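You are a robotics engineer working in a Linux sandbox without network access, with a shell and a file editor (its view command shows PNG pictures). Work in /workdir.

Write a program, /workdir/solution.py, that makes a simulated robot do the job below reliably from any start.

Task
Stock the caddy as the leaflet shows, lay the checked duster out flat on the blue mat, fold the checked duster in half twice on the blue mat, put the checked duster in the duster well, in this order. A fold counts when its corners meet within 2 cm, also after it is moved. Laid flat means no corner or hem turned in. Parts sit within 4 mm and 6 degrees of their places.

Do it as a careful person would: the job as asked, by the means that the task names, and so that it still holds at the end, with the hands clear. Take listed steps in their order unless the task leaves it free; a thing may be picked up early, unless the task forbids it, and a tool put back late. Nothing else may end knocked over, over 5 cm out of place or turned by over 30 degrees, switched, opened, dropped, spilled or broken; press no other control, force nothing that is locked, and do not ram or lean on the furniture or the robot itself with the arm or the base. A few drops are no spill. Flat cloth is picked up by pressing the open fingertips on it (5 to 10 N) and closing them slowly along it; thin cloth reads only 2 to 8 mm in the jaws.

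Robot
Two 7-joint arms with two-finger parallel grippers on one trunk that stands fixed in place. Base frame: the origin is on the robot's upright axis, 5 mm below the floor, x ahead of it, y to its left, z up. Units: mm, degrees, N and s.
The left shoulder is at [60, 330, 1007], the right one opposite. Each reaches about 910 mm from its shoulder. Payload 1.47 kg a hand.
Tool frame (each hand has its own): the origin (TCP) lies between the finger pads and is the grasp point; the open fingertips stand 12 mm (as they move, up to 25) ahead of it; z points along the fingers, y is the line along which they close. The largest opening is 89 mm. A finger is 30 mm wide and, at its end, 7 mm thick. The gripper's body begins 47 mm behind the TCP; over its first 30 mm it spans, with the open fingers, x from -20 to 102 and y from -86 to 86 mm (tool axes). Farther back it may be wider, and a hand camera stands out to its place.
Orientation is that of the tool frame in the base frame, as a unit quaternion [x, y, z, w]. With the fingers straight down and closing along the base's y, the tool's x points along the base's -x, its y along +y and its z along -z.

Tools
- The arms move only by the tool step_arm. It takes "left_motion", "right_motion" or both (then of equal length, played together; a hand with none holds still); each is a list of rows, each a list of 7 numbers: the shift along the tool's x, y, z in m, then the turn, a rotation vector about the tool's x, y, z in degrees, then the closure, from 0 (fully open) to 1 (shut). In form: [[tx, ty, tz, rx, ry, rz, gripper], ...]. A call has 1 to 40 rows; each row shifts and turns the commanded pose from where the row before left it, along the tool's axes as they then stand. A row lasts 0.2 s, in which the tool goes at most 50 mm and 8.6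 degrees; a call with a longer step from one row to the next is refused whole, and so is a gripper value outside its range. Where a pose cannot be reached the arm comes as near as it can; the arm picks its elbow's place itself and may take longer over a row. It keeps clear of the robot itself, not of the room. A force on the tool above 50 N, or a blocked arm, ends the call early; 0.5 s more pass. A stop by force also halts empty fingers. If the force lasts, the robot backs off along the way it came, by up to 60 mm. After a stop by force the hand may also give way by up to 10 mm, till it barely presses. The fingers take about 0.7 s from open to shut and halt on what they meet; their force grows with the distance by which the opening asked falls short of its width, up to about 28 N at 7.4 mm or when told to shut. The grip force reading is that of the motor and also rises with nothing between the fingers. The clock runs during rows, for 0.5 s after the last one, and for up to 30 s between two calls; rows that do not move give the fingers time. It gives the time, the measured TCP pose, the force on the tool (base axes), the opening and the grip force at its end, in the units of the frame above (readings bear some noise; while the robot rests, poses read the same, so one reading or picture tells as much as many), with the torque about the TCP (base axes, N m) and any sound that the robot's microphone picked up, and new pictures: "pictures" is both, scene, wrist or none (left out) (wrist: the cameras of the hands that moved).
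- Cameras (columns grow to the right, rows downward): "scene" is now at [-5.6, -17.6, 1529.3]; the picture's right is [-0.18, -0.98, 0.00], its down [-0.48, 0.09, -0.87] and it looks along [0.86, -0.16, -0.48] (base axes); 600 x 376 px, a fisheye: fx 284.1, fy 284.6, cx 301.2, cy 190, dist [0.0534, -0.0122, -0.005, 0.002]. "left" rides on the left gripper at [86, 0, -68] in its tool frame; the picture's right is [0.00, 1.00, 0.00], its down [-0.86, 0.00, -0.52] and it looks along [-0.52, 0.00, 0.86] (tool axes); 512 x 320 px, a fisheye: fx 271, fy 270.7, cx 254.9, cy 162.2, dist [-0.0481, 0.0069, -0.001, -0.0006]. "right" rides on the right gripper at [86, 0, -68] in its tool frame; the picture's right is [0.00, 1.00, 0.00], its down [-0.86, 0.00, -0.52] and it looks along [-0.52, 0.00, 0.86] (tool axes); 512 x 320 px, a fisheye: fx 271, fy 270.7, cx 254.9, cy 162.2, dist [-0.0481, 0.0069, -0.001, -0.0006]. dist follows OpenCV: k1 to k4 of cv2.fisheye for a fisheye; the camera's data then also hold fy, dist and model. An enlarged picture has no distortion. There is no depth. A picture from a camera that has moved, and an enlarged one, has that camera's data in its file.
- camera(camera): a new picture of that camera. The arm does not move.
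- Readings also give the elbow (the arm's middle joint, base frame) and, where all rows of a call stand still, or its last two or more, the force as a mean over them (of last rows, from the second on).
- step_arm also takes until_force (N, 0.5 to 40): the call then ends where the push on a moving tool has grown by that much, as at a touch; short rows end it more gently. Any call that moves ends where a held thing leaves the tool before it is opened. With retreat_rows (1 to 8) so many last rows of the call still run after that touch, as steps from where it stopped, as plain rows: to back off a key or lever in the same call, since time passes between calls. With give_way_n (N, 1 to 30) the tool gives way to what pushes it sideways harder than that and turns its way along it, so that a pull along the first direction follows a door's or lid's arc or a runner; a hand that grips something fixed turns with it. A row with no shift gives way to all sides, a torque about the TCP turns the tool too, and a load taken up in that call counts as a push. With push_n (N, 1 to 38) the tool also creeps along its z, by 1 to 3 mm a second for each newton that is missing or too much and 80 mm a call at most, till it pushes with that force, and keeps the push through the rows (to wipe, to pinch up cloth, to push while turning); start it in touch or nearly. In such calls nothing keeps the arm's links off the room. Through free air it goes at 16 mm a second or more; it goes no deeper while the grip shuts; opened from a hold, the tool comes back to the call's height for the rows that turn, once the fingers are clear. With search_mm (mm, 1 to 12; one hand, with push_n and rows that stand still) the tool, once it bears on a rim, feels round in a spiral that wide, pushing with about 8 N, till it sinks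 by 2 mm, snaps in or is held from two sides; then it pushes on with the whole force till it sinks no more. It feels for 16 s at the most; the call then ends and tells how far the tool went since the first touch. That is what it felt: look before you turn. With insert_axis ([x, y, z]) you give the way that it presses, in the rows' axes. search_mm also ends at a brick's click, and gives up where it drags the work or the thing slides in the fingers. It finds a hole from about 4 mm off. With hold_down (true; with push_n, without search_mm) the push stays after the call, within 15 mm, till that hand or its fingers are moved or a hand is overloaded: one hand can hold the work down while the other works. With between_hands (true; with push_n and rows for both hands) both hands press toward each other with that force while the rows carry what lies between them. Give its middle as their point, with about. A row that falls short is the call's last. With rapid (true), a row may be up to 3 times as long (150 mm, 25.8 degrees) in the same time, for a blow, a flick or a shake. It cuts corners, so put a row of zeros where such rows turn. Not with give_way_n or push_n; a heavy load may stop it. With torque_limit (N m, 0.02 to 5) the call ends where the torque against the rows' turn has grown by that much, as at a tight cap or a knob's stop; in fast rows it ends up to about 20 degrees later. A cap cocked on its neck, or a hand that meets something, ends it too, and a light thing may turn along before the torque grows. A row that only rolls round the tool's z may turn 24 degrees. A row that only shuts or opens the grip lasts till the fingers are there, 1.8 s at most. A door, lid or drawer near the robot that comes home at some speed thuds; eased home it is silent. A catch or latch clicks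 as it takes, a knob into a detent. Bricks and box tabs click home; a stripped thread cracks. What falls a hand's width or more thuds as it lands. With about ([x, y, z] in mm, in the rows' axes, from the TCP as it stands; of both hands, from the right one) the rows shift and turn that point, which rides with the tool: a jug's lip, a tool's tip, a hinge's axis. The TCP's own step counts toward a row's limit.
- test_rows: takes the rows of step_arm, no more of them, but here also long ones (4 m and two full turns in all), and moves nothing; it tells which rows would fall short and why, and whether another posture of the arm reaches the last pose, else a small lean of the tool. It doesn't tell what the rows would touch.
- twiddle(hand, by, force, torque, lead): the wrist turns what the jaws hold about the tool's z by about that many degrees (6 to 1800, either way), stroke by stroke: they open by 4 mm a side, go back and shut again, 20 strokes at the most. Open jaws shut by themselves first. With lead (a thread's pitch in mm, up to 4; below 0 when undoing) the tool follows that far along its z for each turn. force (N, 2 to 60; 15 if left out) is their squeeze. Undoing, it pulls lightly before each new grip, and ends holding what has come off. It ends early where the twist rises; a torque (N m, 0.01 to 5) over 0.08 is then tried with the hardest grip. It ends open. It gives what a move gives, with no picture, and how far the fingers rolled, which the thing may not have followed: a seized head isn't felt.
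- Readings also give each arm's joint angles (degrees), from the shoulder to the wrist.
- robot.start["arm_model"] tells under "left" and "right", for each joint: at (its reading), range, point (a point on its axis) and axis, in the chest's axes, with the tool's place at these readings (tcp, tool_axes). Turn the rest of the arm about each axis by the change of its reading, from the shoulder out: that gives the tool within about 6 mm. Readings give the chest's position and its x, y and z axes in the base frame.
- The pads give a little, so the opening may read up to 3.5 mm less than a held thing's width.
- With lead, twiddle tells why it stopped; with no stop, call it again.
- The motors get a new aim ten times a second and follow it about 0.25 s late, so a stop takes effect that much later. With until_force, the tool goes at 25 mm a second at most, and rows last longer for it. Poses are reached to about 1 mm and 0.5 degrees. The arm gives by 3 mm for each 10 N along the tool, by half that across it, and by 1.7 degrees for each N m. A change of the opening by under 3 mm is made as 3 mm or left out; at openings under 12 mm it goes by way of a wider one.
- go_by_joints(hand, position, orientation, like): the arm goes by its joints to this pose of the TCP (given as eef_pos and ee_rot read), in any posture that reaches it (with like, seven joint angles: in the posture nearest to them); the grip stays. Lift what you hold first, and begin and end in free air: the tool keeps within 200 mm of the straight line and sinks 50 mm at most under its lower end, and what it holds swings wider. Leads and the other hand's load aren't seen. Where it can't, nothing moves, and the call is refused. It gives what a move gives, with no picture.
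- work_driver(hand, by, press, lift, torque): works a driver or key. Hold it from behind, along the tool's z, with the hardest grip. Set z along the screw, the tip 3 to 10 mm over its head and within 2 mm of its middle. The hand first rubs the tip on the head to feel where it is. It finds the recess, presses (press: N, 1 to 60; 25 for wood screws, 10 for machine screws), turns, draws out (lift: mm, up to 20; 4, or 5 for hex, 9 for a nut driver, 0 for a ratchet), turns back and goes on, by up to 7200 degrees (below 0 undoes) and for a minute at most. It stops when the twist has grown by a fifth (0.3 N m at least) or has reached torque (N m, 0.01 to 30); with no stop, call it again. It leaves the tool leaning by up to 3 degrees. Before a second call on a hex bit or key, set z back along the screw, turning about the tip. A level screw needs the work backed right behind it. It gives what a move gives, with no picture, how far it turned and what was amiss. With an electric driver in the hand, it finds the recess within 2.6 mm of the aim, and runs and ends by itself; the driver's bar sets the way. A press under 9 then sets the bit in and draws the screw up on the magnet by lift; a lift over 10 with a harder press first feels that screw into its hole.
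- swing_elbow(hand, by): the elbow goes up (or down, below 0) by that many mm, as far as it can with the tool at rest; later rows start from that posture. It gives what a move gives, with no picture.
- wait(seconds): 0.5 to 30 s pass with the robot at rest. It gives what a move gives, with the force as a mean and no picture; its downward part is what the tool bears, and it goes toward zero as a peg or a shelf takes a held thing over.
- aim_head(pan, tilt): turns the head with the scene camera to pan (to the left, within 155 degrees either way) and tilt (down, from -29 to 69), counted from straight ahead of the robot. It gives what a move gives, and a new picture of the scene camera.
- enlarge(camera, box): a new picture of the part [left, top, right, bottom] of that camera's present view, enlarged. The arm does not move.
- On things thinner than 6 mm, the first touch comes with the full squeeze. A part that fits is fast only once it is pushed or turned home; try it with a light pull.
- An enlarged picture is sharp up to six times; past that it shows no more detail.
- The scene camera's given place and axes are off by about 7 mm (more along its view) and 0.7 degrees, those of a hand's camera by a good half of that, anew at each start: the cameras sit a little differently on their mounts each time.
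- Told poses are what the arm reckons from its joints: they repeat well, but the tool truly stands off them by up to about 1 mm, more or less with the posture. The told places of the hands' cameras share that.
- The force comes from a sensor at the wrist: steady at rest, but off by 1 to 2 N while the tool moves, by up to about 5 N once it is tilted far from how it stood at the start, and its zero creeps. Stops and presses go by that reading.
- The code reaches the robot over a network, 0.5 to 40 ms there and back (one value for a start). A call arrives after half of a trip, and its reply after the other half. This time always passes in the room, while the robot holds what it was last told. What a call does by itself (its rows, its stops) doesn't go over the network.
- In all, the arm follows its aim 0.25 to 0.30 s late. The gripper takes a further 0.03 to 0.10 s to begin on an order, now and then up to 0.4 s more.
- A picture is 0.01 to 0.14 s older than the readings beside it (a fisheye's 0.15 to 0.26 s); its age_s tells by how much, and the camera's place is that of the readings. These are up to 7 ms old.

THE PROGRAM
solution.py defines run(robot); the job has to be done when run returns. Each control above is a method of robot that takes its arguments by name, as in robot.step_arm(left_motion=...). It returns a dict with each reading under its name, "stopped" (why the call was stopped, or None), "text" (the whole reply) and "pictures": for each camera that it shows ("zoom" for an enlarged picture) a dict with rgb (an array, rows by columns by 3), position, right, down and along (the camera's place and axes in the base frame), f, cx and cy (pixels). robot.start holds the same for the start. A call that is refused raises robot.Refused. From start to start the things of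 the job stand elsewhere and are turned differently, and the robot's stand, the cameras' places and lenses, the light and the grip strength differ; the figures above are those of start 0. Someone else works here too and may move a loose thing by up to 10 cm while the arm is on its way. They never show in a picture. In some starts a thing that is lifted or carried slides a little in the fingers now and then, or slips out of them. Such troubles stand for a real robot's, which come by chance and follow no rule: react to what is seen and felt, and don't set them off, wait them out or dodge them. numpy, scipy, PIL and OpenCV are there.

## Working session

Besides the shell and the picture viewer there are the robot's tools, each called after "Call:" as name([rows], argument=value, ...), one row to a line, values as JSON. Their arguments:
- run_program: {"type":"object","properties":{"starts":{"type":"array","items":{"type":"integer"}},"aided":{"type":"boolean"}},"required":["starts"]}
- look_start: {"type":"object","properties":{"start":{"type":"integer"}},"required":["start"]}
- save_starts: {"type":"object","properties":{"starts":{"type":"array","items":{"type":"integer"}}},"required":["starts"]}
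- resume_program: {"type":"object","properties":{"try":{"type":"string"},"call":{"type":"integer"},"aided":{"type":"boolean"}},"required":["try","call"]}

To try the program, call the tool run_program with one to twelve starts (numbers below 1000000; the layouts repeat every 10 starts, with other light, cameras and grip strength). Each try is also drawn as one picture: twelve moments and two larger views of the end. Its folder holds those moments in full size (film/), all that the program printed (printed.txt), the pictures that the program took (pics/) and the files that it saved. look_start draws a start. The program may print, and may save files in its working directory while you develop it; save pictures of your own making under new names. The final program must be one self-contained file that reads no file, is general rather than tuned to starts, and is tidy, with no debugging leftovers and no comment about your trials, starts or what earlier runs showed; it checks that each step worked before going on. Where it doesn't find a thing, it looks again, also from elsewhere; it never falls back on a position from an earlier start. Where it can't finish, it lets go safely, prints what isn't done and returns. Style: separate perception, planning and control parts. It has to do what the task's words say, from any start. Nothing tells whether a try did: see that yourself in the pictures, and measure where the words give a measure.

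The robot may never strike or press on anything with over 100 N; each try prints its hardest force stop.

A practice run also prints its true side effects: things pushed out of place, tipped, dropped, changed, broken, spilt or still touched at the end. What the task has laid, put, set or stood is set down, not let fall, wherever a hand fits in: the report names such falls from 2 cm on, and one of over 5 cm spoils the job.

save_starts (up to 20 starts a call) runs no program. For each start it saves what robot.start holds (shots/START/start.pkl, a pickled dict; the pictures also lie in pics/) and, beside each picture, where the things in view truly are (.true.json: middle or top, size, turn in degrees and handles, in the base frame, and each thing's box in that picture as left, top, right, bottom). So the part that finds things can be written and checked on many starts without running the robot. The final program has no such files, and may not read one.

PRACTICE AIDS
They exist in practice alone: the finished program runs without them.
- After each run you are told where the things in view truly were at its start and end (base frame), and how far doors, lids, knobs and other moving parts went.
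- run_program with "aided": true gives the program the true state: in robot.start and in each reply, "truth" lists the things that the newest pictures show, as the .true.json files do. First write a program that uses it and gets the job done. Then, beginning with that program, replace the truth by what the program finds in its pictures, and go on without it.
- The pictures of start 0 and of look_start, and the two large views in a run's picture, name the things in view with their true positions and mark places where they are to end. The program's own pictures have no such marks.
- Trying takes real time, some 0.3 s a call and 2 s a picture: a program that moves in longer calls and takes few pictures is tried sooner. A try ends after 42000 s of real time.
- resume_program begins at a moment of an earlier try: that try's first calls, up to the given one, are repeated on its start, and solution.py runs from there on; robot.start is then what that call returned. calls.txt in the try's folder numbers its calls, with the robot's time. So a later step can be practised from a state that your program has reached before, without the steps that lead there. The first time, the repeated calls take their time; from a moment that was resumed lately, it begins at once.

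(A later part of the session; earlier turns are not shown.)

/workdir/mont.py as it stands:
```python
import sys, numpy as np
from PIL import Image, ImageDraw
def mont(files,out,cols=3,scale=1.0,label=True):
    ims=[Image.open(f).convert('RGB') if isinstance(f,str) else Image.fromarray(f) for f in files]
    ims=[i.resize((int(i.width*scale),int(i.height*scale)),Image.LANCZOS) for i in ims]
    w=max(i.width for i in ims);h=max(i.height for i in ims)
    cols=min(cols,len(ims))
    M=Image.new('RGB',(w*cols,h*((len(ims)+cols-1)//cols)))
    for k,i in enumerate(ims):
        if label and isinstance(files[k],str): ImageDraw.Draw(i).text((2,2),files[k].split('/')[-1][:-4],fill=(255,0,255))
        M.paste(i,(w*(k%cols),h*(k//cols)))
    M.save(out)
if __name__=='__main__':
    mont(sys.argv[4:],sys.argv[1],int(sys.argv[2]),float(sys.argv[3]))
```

```bash
cd /workdir && cat src/p8_control.py src/p90_site.py src/dev.py
```

```text
# ======================================================================================
# Control: arms and cameras
# ======================================================================================

ROW_TIME, ROWS_PER_CALL, ROW_TURN = 0.2, 40, 8.0


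def closure_for(opening):
    return float(np.clip(1 - opening / MAX_OPENING, 0, 1))


class Arms:
    """Moves the hands through tool poses given in the base frame."""

    def __init__(self, robot):
        self.robot, self.state = robot, dict(robot.start)
        self.closure = {hand: 1.0 if self.state[f"{hand}_grip_force"] > 5 else closure_for(self.opening(hand))
                        for hand in HANDS}
        self.aims = {}

    def pose(self, hand):
        return Pose(self.state[f"{hand}_eef_pos"], Rotation.from_quat(self.state[f"{hand}_ee_rot"]).as_matrix())

    def opening(self, hand):
        return float(self.state[f"{hand}_opening"])

    def force(self, hand):
        return vec(*self.state[f"{hand}_ft_force"])

    def shape(self, hand):
        return [box.placed(self.pose(hand)) for box in hand_boxes(self.opening(hand))]

    def coordinates(self, hand):
        """Where the next rows begin: under a load that bends the arm, this is its last aim and not its reading."""
        roll = self.state[f"{hand}_joint angles"][6] * (1 if hand == "left" else -1)
        return tool_coordinates(hand, self.aims.pop(hand, self.pose(hand)), roll)

    def play(self, rows, **options):
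        """Runs rows for one hand or both; gives the reason if they were stopped."""
        for first in range(0, max(map(len, rows.values())), ROWS_PER_CALL):
            motions = {f"{hand}_motion": np.array(r[first:first + ROWS_PER_CALL], float).tolist()
                       for hand, r in rows.items()}
            self.state.update(self.robot.step_arm(**motions, **options))
            if self.state["stopped"]:
                if "as much as was asked" not in self.state["stopped"]: log("   STOPPED:", self.state["stopped"][:150], [self.force(h) for h in rows])  # DEV
                return self.state["stopped"]
        return None

    def rows_along(self, paths, speed):
        """Rows that lead the hands through their waypoints in step with each other."""
        knots = {hand: np.array([self.coordinates(hand), *(tool_coordinates(hand, pose) for pose in path)])
                 for hand, path in paths.items()}
        legs = np.array([np.diff(k, axis=0) for k in knots.values()])
        lengths = np.maximum(norm(legs[..., :3]) / (speed * ROW_TIME),
                             (np.abs(legs[..., 3]) + norm(legs[..., 4:])) / ROW_TURN).max(0)
        times = np.r_[0, np.cumsum(lengths + 1e-6)]
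        ticks = np.linspace(0, times[-1], int(np.ceil(times[-1])) + 1)
        rows = {}
        for hand, knot in knots.items():
            poses = [tool_pose(c[:3], c[3], c[4:]) for c in np.array([np.interp(ticks, times, k) for k in knot.T]).T]
            steps = [a.inverse() * b for a, b in zip(poses, poses[1:])]
            rows[hand] = [[*s.p / 1000, *Rotation.from_matrix(s.R).as_rotvec(degrees=True), self.closure[hand]]
                          for s in steps]
        return rows

    def still(self, hand, count):
        return [[0] * 6 + [self.closure[hand]]] * count

    def move(self, paths, speed=230, settle=2, loaded=False):
        """Moves through free air; each hand is given a pose or a list of them, and leans where it must."""
        paths = {hand: [within_reach(hand, pose) for pose in (path if isinstance(path, list) else [path])]
                 for hand, path in paths.items()}
        rows = self.rows_along(paths, speed)
        stopped = self.play({hand: r + self.still(hand, settle) for hand, r in rows.items()})
        if stopped:
            raise Trouble(f"a move was {stopped}")
        for hand, path in paths.items():
            miss, twist = norm(self.pose(hand).p - path[-1].p), angle_between(self.pose(hand).R, path[-1].R)
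            if miss > 3 + 9 * loaded or twist > 1.5 + loaded: log("   off", hand, tool_coordinates(hand, path[-1]), miss, twist, spare_reach(hand, path[-1]), self.state[f"{hand}_joint angles"], [l for l in self.state["text"].split("\n") if not l.startswith(("left_", "right_", "time", "chest", "head")) and "allow a turn" not in l][:2])  # DEV
            if miss > 25 or twist > 8:
                raise Trouble(f"the {hand} hand fell short of its aim")
            if loaded:
                self.aims[hand] = path[-1]

    def travel(self, paths, settle=2):
        """Moves hands that are not tied to each other, in an order that keeps the arms apart."""
        paths = {hand: path if isinstance(path, list) else [path] for hand, path in paths.items()}
        for group in moving_order({hand: self.pose(hand) for hand in HANDS}, paths):
            self.move({hand: paths[hand] for hand in group}, settle=settle)

    def park(self, poses):
        """Moves to these poses, high over the table, and there restores a posture that has drifted."""
        for attempt in range(2):
            try:
                self.travel(poses)
            except Trouble:
                if attempt:
                    raise
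            for hand, pose in poses.items():
                joints = self.state[f"{hand}_joint angles"]
                if joints[1] < 0 or abs(joints[2]) > 30 or joints[5] < 0:
                    self.restore(hand, pose)
            if all(norm(self.pose(hand).p - pose.p) < 25 for hand, pose in poses.items()):
                return

    def restore(self, hand, pose):
        before = self.state[f"{hand}_joint angles"]  # DEV
        with contextlib.suppress(self.robot.Refused):
            self.state.update(self.robot.go_by_joints(hand=hand, position=pose.p.tolist(), like=PARKED_JOINTS,
                                                      orientation=Rotation.from_matrix(pose.R).as_quat().tolist()))
        log("   restore", hand, np.round(before), np.round(self.state[f"{hand}_joint angles"]), self.state["stopped"])  # DEV

    def touch(self, hand, pose, force, speed=25):
        """Moves slowly toward pose until the hand meets this force; tells whether it did."""
        return bool(self.play(self.rows_along({hand: [pose]}, speed), until_force=force))

    def grip(self, openings, rows=1):
        """Sets the openings of the hands, spread over so many rows."""
        ramps = {hand: np.linspace(self.closure[hand], closure_for(width), rows + 1)[1:]
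                 for hand, width in openings.items()}
        self.closure.update({hand: ramp[-1] for hand, ramp in ramps.items()})
        return self.play({hand: [[0] * 6 + [c] for c in ramp] for hand, ramp in ramps.items()})

    def lift(self, hands, height, speed):
        """Raises the hands from where they are, whatever they hold."""
        if hands:
            paths = {hand: [within_reach(hand, self.pose(hand).shifted(height * UP))] for hand in hands}
            self.play(self.rows_along(paths, speed))

    def press_and_shut(self, shifts, force):
        """Presses the fingertips down and closes them slowly, while each hand moves by its shift."""
        count, rows = 1 + int(max(map(self.opening, shifts)) / 3.5), {}
        for hand, shift in shifts.items():
            step = self.pose(hand).R.T @ shift / count / 1000
            rows[hand] = self.still(hand, 4) + [[*step, 0, 0, 0, c] for c in np.linspace(self.closure[hand], 1, count + 1)[1:]]
            self.closure[hand] = 1.0
            rows[hand] += self.still(hand, 2)
        down = unit(-sum(self.pose(hand).R[2] for hand in shifts))
        return self.play(rows, push_n=force, insert_axis=down.tolist())


class Cameras:
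    """Takes enlarged pictures and keeps what is known of each camera's mounting error and colour cast."""

    def __init__(self, robot, arms):
        self.robot, self.arms = robot, arms
        self.mounts = {name: np.zeros(6) for name in ("scene", *HANDS)}
        self.whites, self.lenses, self.places = {}, {}, {}
        for hand in HANDS:
            picture = robot.start["pictures"].get(hand) or robot.camera(camera=hand)["pictures"][hand]
            self.lenses[hand], self.places[hand] = picture, arms.pose(hand).inverse() * told_pose(picture)

    def aim_head(self, pan, tilt):
        self.lenses["scene"] = self.robot.aim_head(pan=pan, tilt=tilt)["pictures"]["scene"]
        self.places["scene"] = told_pose(self.lenses["scene"])

    def look(self, name, target, radius):
        """An enlarged view of what lies within radius of target."""
        lens = self.lenses[name]
        local = (self.arms.pose(name) * self.places[name] if name in HANDS else self.places[name]).local(target)
        size = vec(*lens["rgb"].shape[1::-1])
        half = np.clip(lens["f"] * np.arctan2(radius, norm(local)), size[0] / 12, size[1] / 2)
        middle = np.clip(fisheye_pixel(lens, local), half, size - half)
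        box = [int(round(v)) for v in (*(middle - half), *(middle + half))]
        picture = self.robot.enlarge(camera=name, box=box)["pictures"]["zoom"]
        view = View(picture, self.mounts[name], screens=[box for hand in HANDS for box in self.arms.shape(hand)])
        view.balance(self.whites.setdefault(name, white_point(view)))
        keep_view(name, picture, view, self)  # DEV
        return view


# ======================================================================================
# The job: finding the workplace
# ======================================================================================

WORK_AHEAD = vec(700, 150, 755)


class Site:
    """The robot with its workplace: where the caddy and the mat are, and how the cameras sit."""

    def __init__(self, robot):
        self.arms = Arms(robot)
        self.cameras = Cameras(robot, self.arms)
        self.caddy = self.mat = None
        self.parts = {}

    def obstacles(self, without=None):
        """The boxes of the caddy, its board and the parts as last seen."""
        return ([box.placed(self.caddy) for box in (*CADDY, BOARD, STAND, *CLEATS)]
                + [part.box(self.parts[part.name]) for part in PARTS if part.name in self.parts and part is not without])

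    def relief(self, more=(), without=None):
        return Relief(self.mat.p[2], [*self.obstacles(without), *more])

    def survey(self):
        self.arms.park(PARKED)
        for pan, tilt in ((8, 48), (25, 44), (-12, 44)):
            self.cameras.aim_head(pan, tilt)
            view = self.cameras.look("scene", turn_z(pan - 8) @ WORK_AHEAD, 650)
            around, yaws = Pose(WORK_AHEAD), range(-20, 21, 2)
            self.caddy = match_model(view, CADDY_MODEL, around, (400, 800), (0,), yaws)
            self.mat = match_model(view, MAT_MODEL, around.shifted(TABLE_LEVEL * UP), (400, 900), (0,), yaws)
            if self.calibrate_hands() and self.calibrate_head():
                return
        raise Trouble("the caddy and the mat were not found")

    def calibrate_hands(self):
        """The left camera looks at the caddy and the right one at the mat, each from four sides."""
        frames = {"left": self.caddy * Pose([0, 130, 0]), "right": self.mat * Pose([0, 0, 65])}
        views = {hand: [] for hand in HANDS}
        for at, yaw, lean in (((-70, -30, 200), -80, (10, -12)), ((-180, 0, 210), 0, (58, 0)),
                              ((-70, 30, 200), 80, (10, 12)), ((-60, 0, 200), 0, (25, 0))):
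            self.arms.move({hand: within_reach(hand, frames[hand] * tool_pose(at, yaw, lean)) for hand in HANDS},
                           settle=3)
            for hand in HANDS:
                views[hand].append(self.cameras.look(hand, frames[hand].p, 300))
        supports = self.fit_hands(views)
        log("hands", supports, self.cameras.mounts, off_truth(self.caddy, "duster well"), off_truth(self.mat, "blue mat"))  # DEV
        self.arms.park(PARKED)
        return min(supports) > 0.55

    def fit_hands(self, views):
        mounts = self.cameras.mounts
        mounts["left"], self.caddy, first = calibrate(views["left"], CADDY_MODEL, self.caddy, 24)
        level = Pose([*self.mat.p[:2], self.caddy.p[2] + TABLE_LEVEL], self.mat.R)
        mounts["right"], self.mat, second = calibrate(views["right"], MAT_MODEL, level, 0)
        return first, second

    def calibrate_head(self):
        """Finds the head camera's mounting error from the caddy and the mat, whose places are known by now."""
        views = [self.cameras.look("scene", self.caddy([0, 70, 0]), 270), self.cameras.look("scene", self.mat.p, 320)]
        self.cameras.mounts["scene"], support = fit_mount(views, (CADDY_MODEL, MAT_MODEL), (self.caddy, self.mat))
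        log("head", support, self.cameras.mounts["scene"])  # DEV
        return support > 0.55


# ---------------- DEV ONLY ----------------
import pickle, builtins, time, traceback, os
np.set_printoptions(precision=1, suppress=True, linewidth=200)
DEV = dict(truth={}, time=0.0, calls=0, n=0, log=None, all=[])
def _f(a):
    if isinstance(a, (float, np.floating)): return f"{a:.2f}"
    if isinstance(a, Pose): return f"<{a.p} yaw {a.yaw:.1f} z {a.R[:,2].round(2).tolist()}>"
    if isinstance(a, (list, tuple)): return "[" + " ".join(_f(x) for x in a) + "]"
    if isinstance(a, dict): return "{" + " ".join(f"{k}:{_f(x)}" for k, x in a.items()) + "}"
    return str(a)
def log(*a):
    if DEV["log"] is None: return builtins.print(*map(_f, a)) if DEV.get("echo") else None
    builtins.print(f"c{DEV['calls']} t{DEV['time']:.0f}", *map(_f, a), file=DEV["log"], flush=True)
class Spy:
    def __init__(self, robot):
        self.robot, self.start, self.Refused = robot, robot.start, robot.Refused
        DEV["log"] = open("log.txt", "w"); self.note(robot.start)
    def note(self, r):
        DEV["time"] = r.get("time", DEV["time"])
        if "left_elbow" in r:
            with open("states.pkl", "ab") as f: pickle.dump(dict(call=DEV["calls"], **{k: v for k, v in r.items() if k.startswith(("left_", "right_"))}), f)
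        if r.get("pictures") and r.get("truth"):
            DEV["all"] = r["truth"]
            for t in r["truth"]: DEV["truth"][t["name"]] = t
    def __getattr__(self, name):
        def call(**kw):
            r = getattr(self.robot, name)(**kw); DEV["calls"] += 1; self.note(r); return r
        return call
def keep_view(name, picture, view, cams):
    DEV["n"] += 1; view.number = DEV["n"]
    site = DEV.get("site")
    fr = {k: (f.p, f.R) for k, f in (("caddy", site.caddy), ("mat", site.mat)) if f is not None} if site else {}
    pic = dict(picture); pic["rgb"] = cv2.imencode(".png", picture["rgb"])[1]
    pickle.dump(dict(name=name, picture=pic, mount=cams.mounts[name], mounts=cams.mounts, white=cams.whites[name], truth=DEV["all"], call=DEV["calls"], tag=DEV.get("tag"),
                     hands={h: (cams.arms.pose(h).p, cams.arms.pose(h).R, cams.arms.opening(h)) for h in HANDS}, **fr), open(f"v{DEV['n']:03d}.pkl", "wb"))
def true_frame(name):
    t = DEV["truth"].get(name)
    return t and Pose(t["top"], turn_z(t["yaw"] + 90))
def off_truth(frame, name):
    t = true_frame(name)
    return None if t is None else np.r_[frame.p - t.p, wrap(frame.yaw - t.yaw)]
def true_corners():
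    t = DEV["truth"].get("checked duster")
    return None if t is None else np.array(t["own_corners"])
def guarded(main):
    def run(robot):
        try: main(Spy(robot))
        except Exception as e:
            log(traceback.format_exc()); builtins.print("EXC", repr(e)[:200])
    return run
def cloth_truth(mat):
    t = DEV["truth"].get("checked duster")
    return "" if t is None else str(mat.local(true_corners()).round().astype(int).tolist()).replace(" ", "") + f" open {t['lies_open']} top {int(t['top_z'] - mat.p[2])}"
def log_cloth(D, sheet):
    log("LOOK", sheet.view.number, f"share {sheet.share:.2f}", sheet.sides().round().astype(int), f"rag {sheet.raggedness():.0f}", "|", cloth_truth(D.mat))
def log_truth(D, tag):
    if not DEV["truth"]: return
    DEV["tag"] = tag; v = D.site.cameras.look("scene", D.mat.p if norm(D.arms.pose("left").p - D.site.caddy.p) > 150 else D.site.caddy.p, 300)
    log("  ", tag, v.number, cloth_truth(D.mat))
def spread_of(tag):
    K = true_corners(); d = norm(K[:, None] - K); M = DEV["site"].mat; L = M.local(K)
    if tag == "F1":
        o = np.argsort(L[:, 1]); log("RESULT F1", (L[o[0]] - L[o[1]]).round(), (L[o[2]] - L[o[3]]).round(), round(d[o[0], o[1]]), round(d[o[2], o[3]]))
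    else: log("RESULT", tag, round(d.max()), str((L - at_height(L.mean(0), L[:, 2].min())).round().astype(int).tolist()).replace(" ", ""))
```

```bash
cd /workdir && cat src/p94_duster.py exp/s2.py exp/cq.py build.sh lg.sh
```

```text
# ======================================================================================
# The job: the duster
# ======================================================================================

TIP_DEPTH, DEEP_DEPTH = 18, 32


class ClothHandler:
    """Looks at the duster, pinches it and lets it go."""

    def __init__(self, site):
        self.site, self.arms, self.mat = site, site.arms, site.mat
        self.ahead, self.left = site.mat.R[:, 0], site.mat.R[:, 1]
        foot = leaflet_foot(self.look().view, self.mat)
        self.relief = site.relief([box.placed(self.mat) for box in leaflet_boxes(foot)])
        # Where its far left corner is to lie (in the mat's frame): as nearly between the arms as the mat allows.
        self.far_hem = min(115, foot - 40)
        self.left_hem = float(np.clip(100 - self.mat.p[1], 100, 215))
        log("foot", foot, self.far_hem, self.left_hem)  # DEV

    def outline_in(self, view):
        return Silhouette(view, self.mat * Pose([-6, -4, 0]), MAT_SIZE / 2 + [7, 10])

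    def look(self, hands=HANDS):
        """The duster on the mat, seen from the head with these hands out of the way."""
        self.arms.park({hand: CLEAR_OF_MAT[hand] for hand in hands})
        DEV["tag"] = "s"  # DEV
        sheet = self.outline_in(self.site.cameras.look("scene", self.mat.p, 300))
        log_cloth(self, sheet)  # DEV
        return sheet

    def refind(self, hand, tip, reach=35):
        found = self.outline_in(self.site.cameras.look(hand, tip.p, 65 + reach)).refind(tip, reach)
        if found is None:
            raise Trouble("the duster has been moved")
        return found

    def peek(self, tips):
        """Finds a tip with each hand's camera from straight above, where its height does not matter."""
        self.arms.closure.update({hand: 0.0 for hand in tips})
        self.arms.travel({hand: peek_pose(hand, tip.p) for hand, tip in tips.items()}, settle=3)
        DEV["tag"] = "peek"  # DEV
        found = {hand: self.refind(hand, tip) for hand, tip in tips.items()}
        log("peek", DEV["n"], [(self.mat.local(t.p)[:2], t.bluntness) for t in found.values()])  # DEV
        return found

    def hover(self, pinches):
        for hand, pinch in pinches.items():
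            self.arms.closure[hand] = closure_for(pinch.opening)
        self.arms.travel({hand: [pinch.pose.shifted(rise * UP) for rise in (160, PINCH_HOVER)]
                          for hand, pinch in pinches.items()}, settle=3)

    def gather(self, pinches):
        """Sets the open fingertips down and closes them along the cloth, all hands at once."""
        arms = self.arms
        for hand, pinch in pinches.items():
            arms.closure[hand] = closure_for(pinch.opening)
        arms.move({hand: [pinch.pose.shifted(rise * UP - pinch.shift) for rise in (35, 9)]
                   for hand, pinch in pinches.items()}, speed=90)
        for hand in pinches:
            arms.touch(hand, arms.pose(hand).shifted(-25 * UP), 3, speed=12)
        arms.press_and_shut({hand: pinch.shift for hand, pinch in pinches.items()}, 7)
        forces = [arms.force(hand) for hand in pinches]  # DEV
        arms.lift(pinches, 14, 60)
        log("gather", DEV["n"], [(h, self.mat.local(p.point)[:2], tool_coordinates(h, p.pose)[3:].round(), p.opening, arms.opening(h)) for h, p in pinches.items()], forces)  # DEV

    def take(self, pinches, reach=35):
        """Pinches tips one after the other, each where the hand's camera finds it."""
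        self.hover(pinches)
        for hand, pinch in pinches.items():
            for deeper in (0, 4, 9, 16):
                DEV["tag"] = "hover"  # DEV
                aimed = pinch.aimed_at(self.refind(hand, pinch.tip, reach), deeper)
                self.gather({hand: aimed})
                if self.arms.opening(hand) > DOUBLED_CLOTH:
                    break
                self.arms.move({hand: aimed.pose.shifted(6 * UP)}, speed=60)
                self.arms.grip({hand: aimed.opening})
                self.arms.move({hand: pinch.pose.shifted(PINCH_HOVER * UP)}, speed=120, settle=3)
            else:
                raise Trouble("the duster could not be pinched")

    def lay_down(self, paths, speed):
        """Follows the paths, lets go at their ends and rises."""
        self.arms.move(paths, speed=speed, loaded=True)
        log_truth(self, "down")  # DEV
        self.arms.grip({hand: RELEASE_OPENING for hand in paths})
        self.arms.lift(paths, 30, 50)
        self.arms.lift(paths, 150, 200)

    def let_go(self):
        """Lowers whatever the hands still hold onto the mat, opens them and raises them."""
        arms, paths = self.arms, {}
        arms.aims.clear()
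        for hand in HANDS:
            if arms.closure[hand] == 1 and arms.opening(hand) > 0.5:
                pose = arms.pose(hand)
                place = self.mat(np.clip(self.mat.local(pose.p), [-120, -200, 0], [self.far_hem, 200, 35]))
                paths[hand] = [within_reach(hand, Pose(p, pose.R)) for p in (at_height(place, pose.p[2]), place)]
        if paths:
            arms.play(arms.rows_along(paths, 80))
        arms.grip({hand: 30 for hand in HANDS})
        arms.lift([hand for hand in HANDS if arms.pose(hand).p[2] < self.mat.p[2] + 200], 170, 120)


class Spreader(ClothHandler):
    """Turns the heap into a flat square."""

    def spread(self):
        """Lays the duster out until it lies flat and true; gives its corners."""
        for attempt in range(16):
            sheet = self.look()
            try:
                corners = self.flat_corners(sheet)
                if corners and max(c.bluntness for c in corners) < 14 and self.suits_folding(corners, 7 + attempt / 2):
                    return corners
                if sheet.share < 0.42:
                    pinches, yaws = self.draw_out(sheet.extreme(toward(180 + 60 * np.sin(2 * attempt))))
                else:
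                    pinches, yaws = self.take_hem(sheet, corners)
                self.lay_out(pinches, yaws, self.stretch(pinches, yaws))
            except Trouble:
                log("TROUBLE", traceback.format_exc().splitlines()[-1])  # DEV
                self.let_go()
        raise Trouble("the duster does not lie flat")

    def flat_corners(self, sheet):
        """The closely measured corners, if the duster lies open with straight hems."""
        if not sheet.lies_open():
            return None
        far = self.peek({"right": sheet.corners[1], "left": sheet.corners[2]})
        near = self.peek({"right": sheet.corners[0], "left": sheet.corners[3]})
        return [near["right"], far["right"], far["left"], near["left"]]

    def suits_folding(self, corners, tolerance):
        places = self.mat.local([corner.p for corner in corners])
        log("misfit", fold_misfit(places))  # DEV
        return (np.all(np.abs(places[:, :2]) < MAT_SIZE / 2) and abs(heading(places[2] - places[3])) < 15
                and fold_misfit(places) < tolerance)

    def draw_out(self, tip):
        """Lifts the heap by a tip and trails it across the mat; the left hand then takes the trailing end."""
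        pinches = choose([tip_options("right", tip, DEEP_DEPTH, self.relief)])
        stations = [(pinches["right"].point + 180 * UP, pinches["right"].yaw),
                    *((self.mat([-60, y, z]), -30) for y, z in ((190, 390), (165, 340), (20, 150), (-60, 85)))]
        path = plan_route(pinches, {"right": stations}, self.relief)["right"]
        self.take(pinches, reach=60)
        self.arms.move({"right": path[:2]}, speed=180, settle=4)
        self.arms.move({"right": path[2:]}, speed=140)
        tail = self.look(["left"]).extreme(self.left)
        left = choose([tip_options("left", tail, DEEP_DEPTH, self.relief), [Option("right", path[-1], 0)]],
                      rises=(0, PINCH_HOVER, 160))["left"]
        self.take({"left": left}, reach=60)
        return {"left": left, **pinches}, {"left": -45, "right": 45}

    def take_hem(self, sheet, corners):
        """Pinches the two tips that most likely are the ends of a hem; gives the pinches and how each is to be turned.

        Once all corners show, the blunter ones are taken, since stretching draws them out.
        """
        if corners:
            pairs = [((a.bluntness + b.bluntness) / 30, (a, b)) for a, b in zip(corners, corners[1:] + corners[:1])]
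        else:
            pairs = [(sheet.hem_likeness(*pair), pair) for pair in itertools.combinations(sheet.tips(), 2)]
        plans, depth = [], TIP_DEPTH if sheet.share > 0.8 else DEEP_DEPTH
        for merit, pair in sorted(pairs, key=lambda scored: -scored[0])[:4]:
            for tips in (dict(zip(HANDS, pair)), dict(zip(HANDS, pair[::-1]))):
                line = unit(tips["left"].p - tips["right"].p)
                face = np.sign(np.cross(line, sheet.middle - tips["right"].p)[2])
                goals = {hand: Tip(self.mat([self.far_hem, y, 0]), face * unit(-self.ahead + side * self.left))
                         for hand, y, side in (("left", self.left_hem, -1), ("right", self.left_hem - DUSTER_SIZE, 1))}
                if line @ self.left > -0.3:
                    with contextlib.suppress(Trouble):
                        pinches = choose([tip_options(hand, tips[hand], depth, self.relief, goals[hand]) for hand in HANDS],
                                         rises=(0, -PINCH_HOVER))
                        cost = sum(pinch.cost for pinch in pinches.values()) / 500 - 0.1 * line @ self.left
                        plans.append((merit - cost, pinches, goals))
                        log("   pair", [self.mat.local(t.p)[:2].round() for t in tips.values()], merit, cost)  # DEV
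        if not plans:
            raise Trouble("no hem of the duster is within reach")
        _, pinches, goals = max(plans, key=lambda plan: plan[0])
        self.take(pinches, reach=50)
        return pinches, {hand: pinches[hand].yaw_for(goal.inward, goal.p) for hand, goal in goals.items()}

    def stretch(self, pinches, yaws):
        """Lifts the cloth and draws the hands apart until it is taut; gives the width between them."""
        held = {hand: self.arms.pose(hand)(pinch.pose.local(pinch.point)) for hand, pinch in pinches.items()}
        slack = np.clip(norm(held["left"] - held["right"]), 130, 215)
        stations = {}
        for hand, y in (("left", 185), ("right", 185 - slack)):
            low, high = at_height(held[hand], self.mat.p[2] + 110), self.mat([-80, y, 310])
            yaw = tool_coordinates(hand, self.arms.pose(hand))[3]
            stations[hand] = [(low + share * (high - low), yaw + share * (yaws[hand] - yaw)) for share in (0.1, 0.5, 1)]
        paths = plan_route(pinches, stations, self.relief)
        self.arms.move(paths, speed=160, loaded=True)
        self.arms.touch("right", paths["right"][-1].shifted((slack - 420) * self.left), 2.5)
        width = norm(self.arms.pose("left")([0, 0, 25]) - self.arms.pose("right")([0, 0, 25]))
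        log("width", width, self.arms.force("right"), [self.arms.opening(h) for h in HANDS])  # DEV
        if min(map(self.arms.opening, HANDS)) < 1:
            raise Trouble("the duster slipped out of the fingers")
        return width

    def lay_out(self, pinches, yaws, width):
        """Lets the cloth hang in front of the table and draws it over the edge onto the mat."""
        inset = norm(pinches["left"].point - pinches["left"].tip.p) / np.sqrt(2)
        end = self.far_hem - inset - np.interp(width, (290, 380), (0, 25))
        left = min(max(self.left_hem - inset, width - 205), 215)
        stations = {hand: [(self.mat([x, min(left, y) + offset, z]), yaws[hand]) for x, y, z in
                           ((-250, 180, 295), (-250, 180, 200), (-150, 190, 90), (end - 40, 215, 22), (end, 215, 4))]
                    for hand, offset in (("left", 0), ("right", 4 - width))}
        self.lay_down(plan_route(pinches, stations, self.relief), 140)


class Duster(Spreader):
    """Folds the flat duster by lifting it along the line of each fold, and stows it."""

    def fold(self, pinches, ys, least_opening):
        """Pinches up a ridge, so that the halves hang side by side, and draws them over the table's edge."""
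        stations = {}
        for (hand, pinch), y in zip(pinches.items(), ys):
            line = [self.mat([x, y, z]) for x, z in ((-245, 175), (-245, 80), (-170, 45), (-65, 22), (-25, 5))]
            stations[hand] = [(pinch.point + 175 * UP, pinch.yaw), *((p, pinch.yaw_for(self.ahead, line[0])) for p in line)]
        paths = plan_route(pinches, stations, self.relief)
        self.hover(pinches)
        self.gather(pinches)
        log_truth(self, "pinched")  # DEV
        if min(map(self.arms.opening, pinches)) < least_opening:
            raise Trouble("the duster could not be pinched")
        self.lay_down(paths, 100)

    def fold_once(self, corners):
        right, left = (corners[0].p + corners[1].p) / 2, (corners[2].p + corners[3].p) / 2
        line = unit(left - right)
        pinches = choose([pinch_options(hand, point, np.cross(line, UP), 30, self.relief)
                          for hand, point in (("left", left - 2 * line), ("right", right + 2 * line))])
        self.fold(pinches, (self.left_hem - 20, self.left_hem - 16 - norm(left - right)), DOUBLED_CLOTH)

    def fold_again(self):
        sheet = self.look()
        if not 0.42 < sheet.share < 0.6:
            raise Trouble("the first fold went wrong")
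        ends = self.peek({"right": sheet.corners[0], "left": sheet.corners[3]})
        way = unit(ends["left"].p - ends["right"].p)
        middle = (ends["left"].p + ends["right"].p) / 2 + 60 * np.cross(way, UP)
        options = [pinch for hand, side in itertools.product(HANDS, (1, -1))
                   for pinch in pinch_options(hand, middle, side * way, 36, self.relief)]
        for pinch in options:
            pinch.cost += pinch.strain(self.ahead, self.mat([-245, 140, 0]))
        pinches = choose([options])
        self.arms.park({hand: CLEAR_OF_MAT[hand] for hand in HANDS if hand not in pinches})
        self.fold(pinches, [140], 2.2)

    def stow(self):
        """The left hand takes the folded duster by its last fold and draws it over the well's near wall."""
        sheet, caddy = self.look(), self.site.caddy
        if not 0.2 < sheet.share < 0.32:
            raise Trouble("the second fold went wrong")
        self.arms.closure["left"] = 0; self.arms.travel({"left": peek_pose("left", sheet.middle - 20 * self.ahead)}, settle=3); DEV["tag"] = "top"; self.site.cameras.look("left", sheet.middle, 125)  # DEV
        right, left = sheet.corners[1].p, sheet.corners[2].p
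        way = unit(np.cross(UP, left - right))
        pinches = choose([pinch_options("left", (left + right) / 2 + 30 * way, way, 44, self.relief, 22 * way)])
        pinch, yaw = pinches["left"], pinches["left"].yaw_for(-caddy.R[:, 0], caddy.p)
        stations = [(pinch.point + 200 * UP, pinch.yaw),
                    *((caddy([x, 0, z]), yaw) for x, z in ((-135, 195), (-135, 135), (-70, 90), (30, 40), (68, 6)))]
        paths = plan_route(pinches, {"left": stations}, self.relief)
        self.hover(pinches)
        self.gather(pinches)
        log_truth(self, "pinched")  # DEV
        self.lay_down(paths, 100)
def main(robot):
    site = DEV["site"] = Site(robot); site.survey(); D = Duster(site)
    for cycle in range(2):
        try:
            c = D.spread(); log("FLAT", cloth_truth(D.mat)); D.fold_once(c); D.look(); spread_of("F1"); D.fold_again(); S = D.look(); spread_of("F2")
            D.arms.closure["left"] = 0; D.arms.travel({"left": peek_pose("left", S.middle - 20 * D.ahead)}, settle=3); DEV["tag"] = "top"; site.cameras.look("left", S.middle, 125)
        except Trouble as e: log("TROUBLE", e); D.let_go()
    D.stow(); D.arms.park(PARKED); DEV["tag"] = "top"; site.cameras.look("scene", site.caddy.p, 150); spread_of("WELL")
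run = guarded(main)
def quick_site(robot, head=None):
    """truth-based site (dev)"""
    site = DEV["site"] = Site(robot); site.cameras.aim_head(8, 48)
    site.caddy, site.mat = true_frame("duster well"), true_frame("blue mat")
    site.arms.move({h: site.arms.pose(h).shifted(100 * UP) for h in HANDS}, speed=100)
    if head is None: site.arms.move(PARKED); site.calibrate_head()
    else: site.cameras.mounts["scene"] = vec(*head)
    return site
#!/bin/bash
# build.sh exp/NAME.py -> dev build with that run(); build.sh final -> stripped build
cd /workdir
if [ "$1" = final ]; then cat src/p[0-9]*.py | grep -v '# DEV' > solution.py
else cat src/p[0-9]*.py src/dev.py "$@" > solution.py; fi
python3 -m py_compile solution.py && wc -l solution.py
#!/bin/bash
for d in /workdir/runs/$1*; do echo "== ${d##*/}"; grep -v ' off .*\[\]$' $d/log.txt | grep -v '^    ' | grep -Ev "${2:-zzzz}" | cut -c1-${3:-230}; done
```

```bash
cd /workdir && ./lg.sh 035_start25 'pair|down|restore' 200 | head -70
```

```text
== 035_start25
c16 t28 hands [0.99 1.00] {scene:[0. 0. 0. 0. 0. 0.] left:[-1.9  4.7  1.2  0.4 -0.1 -0.1] right:[-2.2 -4.3  3.9 -0.2  0.2  0.3]} [ 0.  -0.9 -1.  -0.5] [-0.  -0.8 -1.  -0.5]
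c21 t37 head 0.97 [-0.2  0.  -7.1 -0.4  0.4  0.4]
c23 t40 LOOK 12 share 0.30 [234 163 189  80] rag 14 | [[10,24,2],[-22,-48,17],[159,-59,2],[78,58,2]] open 0.29 top 48
c23 t40 foot 178.00 115 215.00
c25 t41 LOOK 13 share 0.30 [235 163 190  80] rag 15 | [[10,24,2],[-22,-48,17],[159,-59,2],[78,58,2]] open 0.29 top 48
c31 t54 gather 14 [[right [0.5 4.4] [77.  0.  0.] 41 4.30]] [[-1.7  0.5  7.1]]
c35 t65 LOOK 15 share 0.19 [153 220  59 128] rag 25 | [[-46,-69,59],[-90,-47,119],[-73,60,32],[3,14,8]] open 0.17 top 118
c41 t79 gather 16 [[left [-68.2  31.8] [-114.  -18.  -40.] 41 0.00]] [[-1.   0.3  7.3]]
c49 t92 gather 17 [[left [-54.9  20.2] [-114.  -18.  -40.] 45 1.90]] [[-2.6  1.5  6.5]]
c51 t101 width 208.86 [ 0.   1.4 -0.1] [1.90 4.30]
c58 t117 LOOK 19 share 0.33 [102 256 132 196] rag 23 | [[97,4,28],[59,-57,3],[128,169,2],[93,77,2]] open 0.29 top 47
c64 t130 gather 20 [[right [ 76.7 -28.5] [-34.  10.  -7.] 41 1.90]] [[-1.  -1.5  6.8]]
c68 t140 LOOK 21 share 0.35 [144 202 152 240] rag 22 | [[-68,-30,2],[-11,-72,3],[-89,153,11],[-35,161,6]] open 0.28 top 86
c74 t152 gather 22 [[left [-44.2 127.7] [-13.   0.   0.] 41 2.40]] [[0.3 1.5 7. ]]
c76 t159 width 244.81 [-0.1  1.6 -0.4] [2.40 2.40]
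c83 t174 LOOK 24 share 0.58 [102 249 272 300] rag 13 | [[20,51,3],[22,-100,2],[-139,124,8],[90,207,16]] open 0.55 top 32
c89 t188 gather 25 [[left [-108.   125.2] [-93.   0.   0.] 41 1.90]] [[-1.8  0.7  7.4]]
c94 t197 gather 26 [[right [ 24.9 -69.3] [-5.  0.  0.] 41 2.40]] [[ 0.4 -1.7  6.6]]
c96 t204 width 251.81 [ 0.4  1.6 -0.4] [1.90 2.40]
c103 t218 LOOK 28 share 0.99 [292 291 278 282] rag 7 | [[-165,-53,2],[93,-58,13],[124,204,4],[-150,215,15]] open 0.93 top 14
c106 t222 peek 30 [[[ 99.  -64.5] 22.71] [[123.7 198.8] 7.30]]
c109 t224 peek 32 [[[-166.4  -52.6] 7.17] [[-145.9  208.9] 13.68]]
c115 t236 gather 33 [[left [111.  189.3] [-44.  17. -17.] 27 1.60]] [[1.1 0.6 6.7]]
c120 t244 gather 34 [[right [ 86.8 -51.2] [45. 11. 11.] 27 1.90]] [[ 3.3 -2.1  6.7]]
c122 t250 width 247.82 [ 0.2  1.6 -0.5] [1.60 1.90]
c129 t264 LOOK 36 share 0.99 [295 284 277 288] rag 9 | [[-160,-70,2],[103,-42,11],[107,204,13],[-170,206,15]] open 0.92 top 16
c132 t267 peek 38 [[[104.4 -46.6] 24.44] [[ 97.9 207. ] 13.09]]
c135 t270 peek 40 [[[-161.7  -69.5] 6.96] [[-166.2  199.5] 13.61]]
c141 t282 gather 41 [[left [ 86.3 195.3] [-38.  13. -10.] 27 1.60]] [[1.7 2.3 6.6]]
c146 t290 gather 42 [[right [ 93.3 -36.1] [53. 12. 16.] 27 2.40]] [[ 1.8 -0.8  7. ]]
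c148 t296 width 246.29 [ 0.2  2.1 -0.2] [1.60 2.40]
c155 t311 LOOK 44 share 0.99 [291 283 281 290] rag 9 | [[-158,-60,2],[103,-36,11],[116,207,13],[-165,216,15]] open 0.93 top 17
c158 t315 peek 46 [[[105. -42.] 24.59] [[105.5 209.8] 13.86]]
c161 t318 peek 48 [[[-159.5  -60.5] 7.04] [[-160.9  210.3] 13.33]]
c167 t329 gather 49 [[left [ 93.8 198.3] [-40.  12. -10.] 27 1.60]] [[-0.3  0.3  7.2]]
c172 t337 gather 50 [[right [ 93.5 -31.8] [51. 13. 16.] 27 2.40]] [[ 1.1 -1.1  6.7]]
c174 t344 width 245.08 [-0.1  1.1 -0.1] [1.60 2.40]
c181 t357 LOOK 52 share 0.99 [292 283 280 290] rag 9 | [[-158,-61,2],[103,-35,10],[114,205,13],[-166,216,15]] open 0.92 top 18
c184 t361 peek 54 [[[105.7 -42.4] 23.80] [[102.9 208.8] 15.12]]
c187 t363 peek 56 [[[-159.6  -60.5] 6.98] [[-161.5  210.5] 13.40]]
c193 t375 gather 57 [[left [ 91.9 197.2] [-39.  12. -10.] 27 1.60]] [[0.3 1.2 7.1]]
c198 t383 gather 58 [[right [ 93.3 -31. ] [51. 13. 16.] 27 2.40]] [[-0.1 -1.   8. ]]
c200 t389 width 243.94 [ 0.2  2.  -0.4] [1.60 2.40]
c207 t402 LOOK 60 share 0.99 [293 284 279 289] rag 9 | [[-159,-61,2],[102,-37,9],[116,203,12],[-165,216,15]] open 0.92 top 18
c210 t406 peek 62 [[[106.  -44.9] 22.53] [[103.8 209.1] 14.23]]
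c213 t409 peek 64 [[[-160.4  -60.6] 7.73] [[-161.5  210.3] 12.86]]
c219 t420 gather 65 [[left [ 92.4 198.1] [-40.  12. -10.] 27 1.60]] [[0.3 0.8 6.5]]
c224 t428 gather 66 [[right [ 93.2 -33.4] [51. 13. 16.] 27 1.90]] [[ 1.8 -0.9  6.4]]
c226 t435 width 247.45 [ 0.4  2.  -0.6] [1.60 1.90]
c233 t448 LOOK 68 share 0.99 [292 284 280 290] rag 9 | [[-157,-61,2],[104,-35,9],[118,204,12],[-164,216,15]] open 0.92 top 19
c236 t452 peek 70 [[[107.  -44.1] 22.45] [[106.2 209.8] 13.01]]
c239 t455 peek 72 [[[-158.7  -61.5] 6.94] [[-159.8  210.8] 13.05]]
c245 t467 gather 73 [[left [ 94.7 198.7] [-40.  12. -10.] 27 1.60]] [[-0.2  0.4  6.8]]
c250 t475 gather 74 [[right [ 93.6 -32.1] [51. 13. 16.] 27 1.90]] [[ 1.2 -0.8  6.8]]
c252 t481 width 247.66 [ 0.1  2.1 -0.2] [1.60 1.90]
c259 t495 LOOK 76 share 0.99 [294 285 277 289] rag 8 | [[-156,-64,2],[105,-35,9],[116,205,12],[-166,213,15]] open 0.91 top 19
c262 t499 peek 78 [[[108.3 -42.7] 22.36] [[102.6 211.4] 13.68]]
c265 t502 peek 80 [[[-157.5  -63.5] 7.00] [[-162.   207.8] 12.97]]
c271 t513 gather 81 [[left [ 91.9 200.7] [-38.  13. -10.] 27 1.60]] [[0.  2.2 7. ]]
c276 t521 gather 82 [[right [ 90.6 -44.5] [52. 12. 16.] 27 1.90]] [[ 1.5 -0.8  7. ]]
c278 t528 width 256.99 [0.  1.8 0.1] [1.60 1.90]
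c285 t543 LOOK 84 share 0.99 [296 284 278 289] rag 9 | [[-146,-72,2],[114,-33,9],[118,205,12],[-164,205,15]] open 0.92 top 17
c288 t548 peek 86 [[[117.8 -41.8] 25.45] [[106.3 210. ] 13.49]]
c291 t550 peek 88 [[[-147.9  -71.4] 6.88] [[-159.9  199.8] 12.84]]
c297 t562 gather 89 [[left [ 96.  197.8] [-37.  13. -10.] 27 1.60]] [[0.5 1.1 6.2]]
c302 t570 gather 90 [[right [ 97.6 -54.1] [54. 14. 19.] 27 1.90]] [[ 1.4 -0.9  7. ]]
c304 t578 width 265.16 [-0.1  2.  -0.1] [1.60 1.90]
c311 t591 LOOK 92 share 1.00 [298 287 278 288] rag 8 | [[-141,-79,2],[119,-38,8],[117,205,12],[-164,197,15]] open 0.92 top 14
c314 t595 peek 94 [[[124.4 -42.6] 25.28] [[104.5 209.4] 15.23]]
```

```bash
cd /workdir && cat ortho.py lib.py show.py
```

```text
"""ortho.py run_glob [scale] [cols] [tag]: plan views"""
from lib import *
ims=[]; sc=float(sys.argv[2]) if len(sys.argv)>2 else .8
for f in sorted(glob.glob(f'/workdir/runs/{sys.argv[1]}/v*.pkl')):
    if pickle.load(open(f,'rb'))['tag']==(sys.argv[4] if len(sys.argv)>4 else 's'):
        v=lv(f); im=cv2.resize(draw_sil(sil(v),tk(v)),None,fx=sc,fy=sc,interpolation=cv2.INTER_AREA); cv2.putText(im,f.split('start')[-1],(2,12),0,.42,(255,255,255),1); ims.append(im)
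mont(ims,'/workdir/tmp/a.png',int(sys.argv[3]) if len(sys.argv)>3 else 3)
import glob,pickle,time,sys
for _f in sorted(glob.glob('/workdir/src/p[0-9]*.py'))+['/workdir/src/dev.py']: exec(compile(open(_f).read(),_f,'exec'))
from mont import mont
DEV['echo']=True
np.set_printoptions(precision=2,suppress=True,linewidth=170)
def load(s): return pickle.load(open(f'/workdir/runs/008_start{s}/views.pkl','rb'))
def tr(S,n): return [t for t in S['truth'] if t['name']==n]
def lv(f,n=None):
    """load a kept view: returns View with .d (dict), .caddy, .mat"""
    if n is not None: f=f'/workdir/runs/{f}/v{n:03d}.pkl'
    d=pickle.load(open(f,'rb')); p=d['picture']; p['rgb']=cv2.imdecode(p['rgb'],1)
    v=View(p,d['mount'],d['white'],[b.placed(Pose(a,R)) for a,R,o in d['hands'].values() for b in hand_boxes(o)])
    v.d=d; v.caddy=Pose(*d['caddy']) if 'caddy' in d else None; v.mat=Pose(*d['mat']) if 'mat' in d else None; v.img=p['rgb']; v.file=f
    return v
def draw_rims(v,frame,rims,img=None,col=(255,0,255)):
    img=v.img.copy() if img is None else img
    for r in rims:
        for u in v.project(frame(r.points()[0])): cv2.circle(img,(int(u[0]*8),int(u[1]*8)),8,col,-1,cv2.LINE_AA,3)
    return img
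def grey(a): return np.dstack([np.clip(a*255,0,255).astype(np.uint8)]*3)
def tf(v,name):
    t=[t for t in v.d['truth'] if t['name']==name]
    return Pose(t[0]['top'],turn_z(t[0]['yaw']+90)) if t else None
def tk(v):
    t=[t for t in v.d['truth'] if t['name']=='checked duster']
    return np.array(t[0]['own_corners']) if t else np.zeros((0,3))
def draw_sil(S,K=(),lines=False,tips=None):
    im=grey(.4+S.lines*8) if lines else np.clip(S.rgb*200/max(1,np.percentile(S.rgb,98)),0,255).astype(np.uint8)
    px=lambda p:tuple(int(round(a)) for a in S.pixels_at(p))
    for t in S.tips() if tips is None else tips:
        for d in (t.onward,t.backward): cv2.line(im,px(t.p),px(t.p+30*d),(255,0,255),1,cv2.LINE_AA)
        cv2.putText(im,f'{t.trueness:.2f}',px(t.p-22*t.inward+[4,-16,0]),0,.5,(255,255,255),1)
    for k in K: cv2.circle(im,px(S.view.on_level(S.view.project(k),S.frame.p[2])),5,(0,255,0),1)
    return im[70:520,70:590]
def sil(v): return Silhouette(v, v.mat * Pose([-6, -4, 0]), MAT_SIZE / 2 + [7, 10])
def draw_sil(S,K=()):
    im=np.clip(S.rgb*210/max(1,np.percentile(S.rgb,98)),0,255).astype(np.uint8).copy()
    cv2.polylines(im,[S.pixels_at(S.outline).round().astype(np.int32)],True,(255,0,255),1)
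    for k in K: cv2.circle(im,tuple(S.pixels_at(k).round().astype(int).tolist()),3,(0,255,0),-1)
    return im[::-1,::-1].copy()
def states(run):
    out=[]
    with open(f'/workdir/runs/{run}/states.pkl','rb') as f:
        while True:
            try: out.append(pickle.load(f))
            except EOFError: return out
def bright(im,size=None):
    im=np.clip(im*min(2.5,210/np.percentile(im,98)),0,255).astype(np.uint8)
    return im if size is None else cv2.resize(im,size,interpolation=cv2.INTER_AREA)
"""show.py run_glob scale tags... : montage of kept views (rows = runs)"""
import sys,glob,pickle,cv2,numpy as np
from mont import mont
pat,scale,tags=sys.argv[1],float(sys.argv[2]),sys.argv[3:]
cols=None
if tags and tags[0].startswith('cols='): cols=int(tags.pop(0)[5:])
rows=[]
for r in sorted(glob.glob('/workdir/runs/'+pat)):
    row=[]
    for f in sorted(glob.glob(r+'/v[0-9]*.pkl')):
        d=pickle.load(open(f,'rb')); n=int(f[-7:-4])
        if (not tags and d['tag']) or d['tag'] in tags or str(n) in tags or any('-' in t and t[0].isdigit() and int(t.split('-')[0])<=n<=int(t.split('-')[1]) for t in tags):
            im=cv2.imdecode(d['picture']['rgb'],1); im=cv2.resize(im,(int(600*scale),)*2,interpolation=cv2.INTER_AREA)
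            im=np.clip(im*min(2.0,200/np.percentile(im,98)),0,255).astype(np.uint8)
            cv2.putText(im,f"{r.split('start')[-1]}:{n} {d['tag']}",(2,12),0,.42,(255,0,255),1); row.append(im)
    if row: rows.append(row)
if cols: mont(sum(rows,[]),'/workdir/tmp/a.png',cols)
else:
    n=max(map(len,rows)); mont(sum([r+[r[0]*0]*(n-len(r)) for r in rows],[]),'/workdir/tmp/a.png',n)
```

```bash
cd /workdir && python3 show.py '035_start25' .5 cols=4 43-48 49 50
```

```text
(no output)
```

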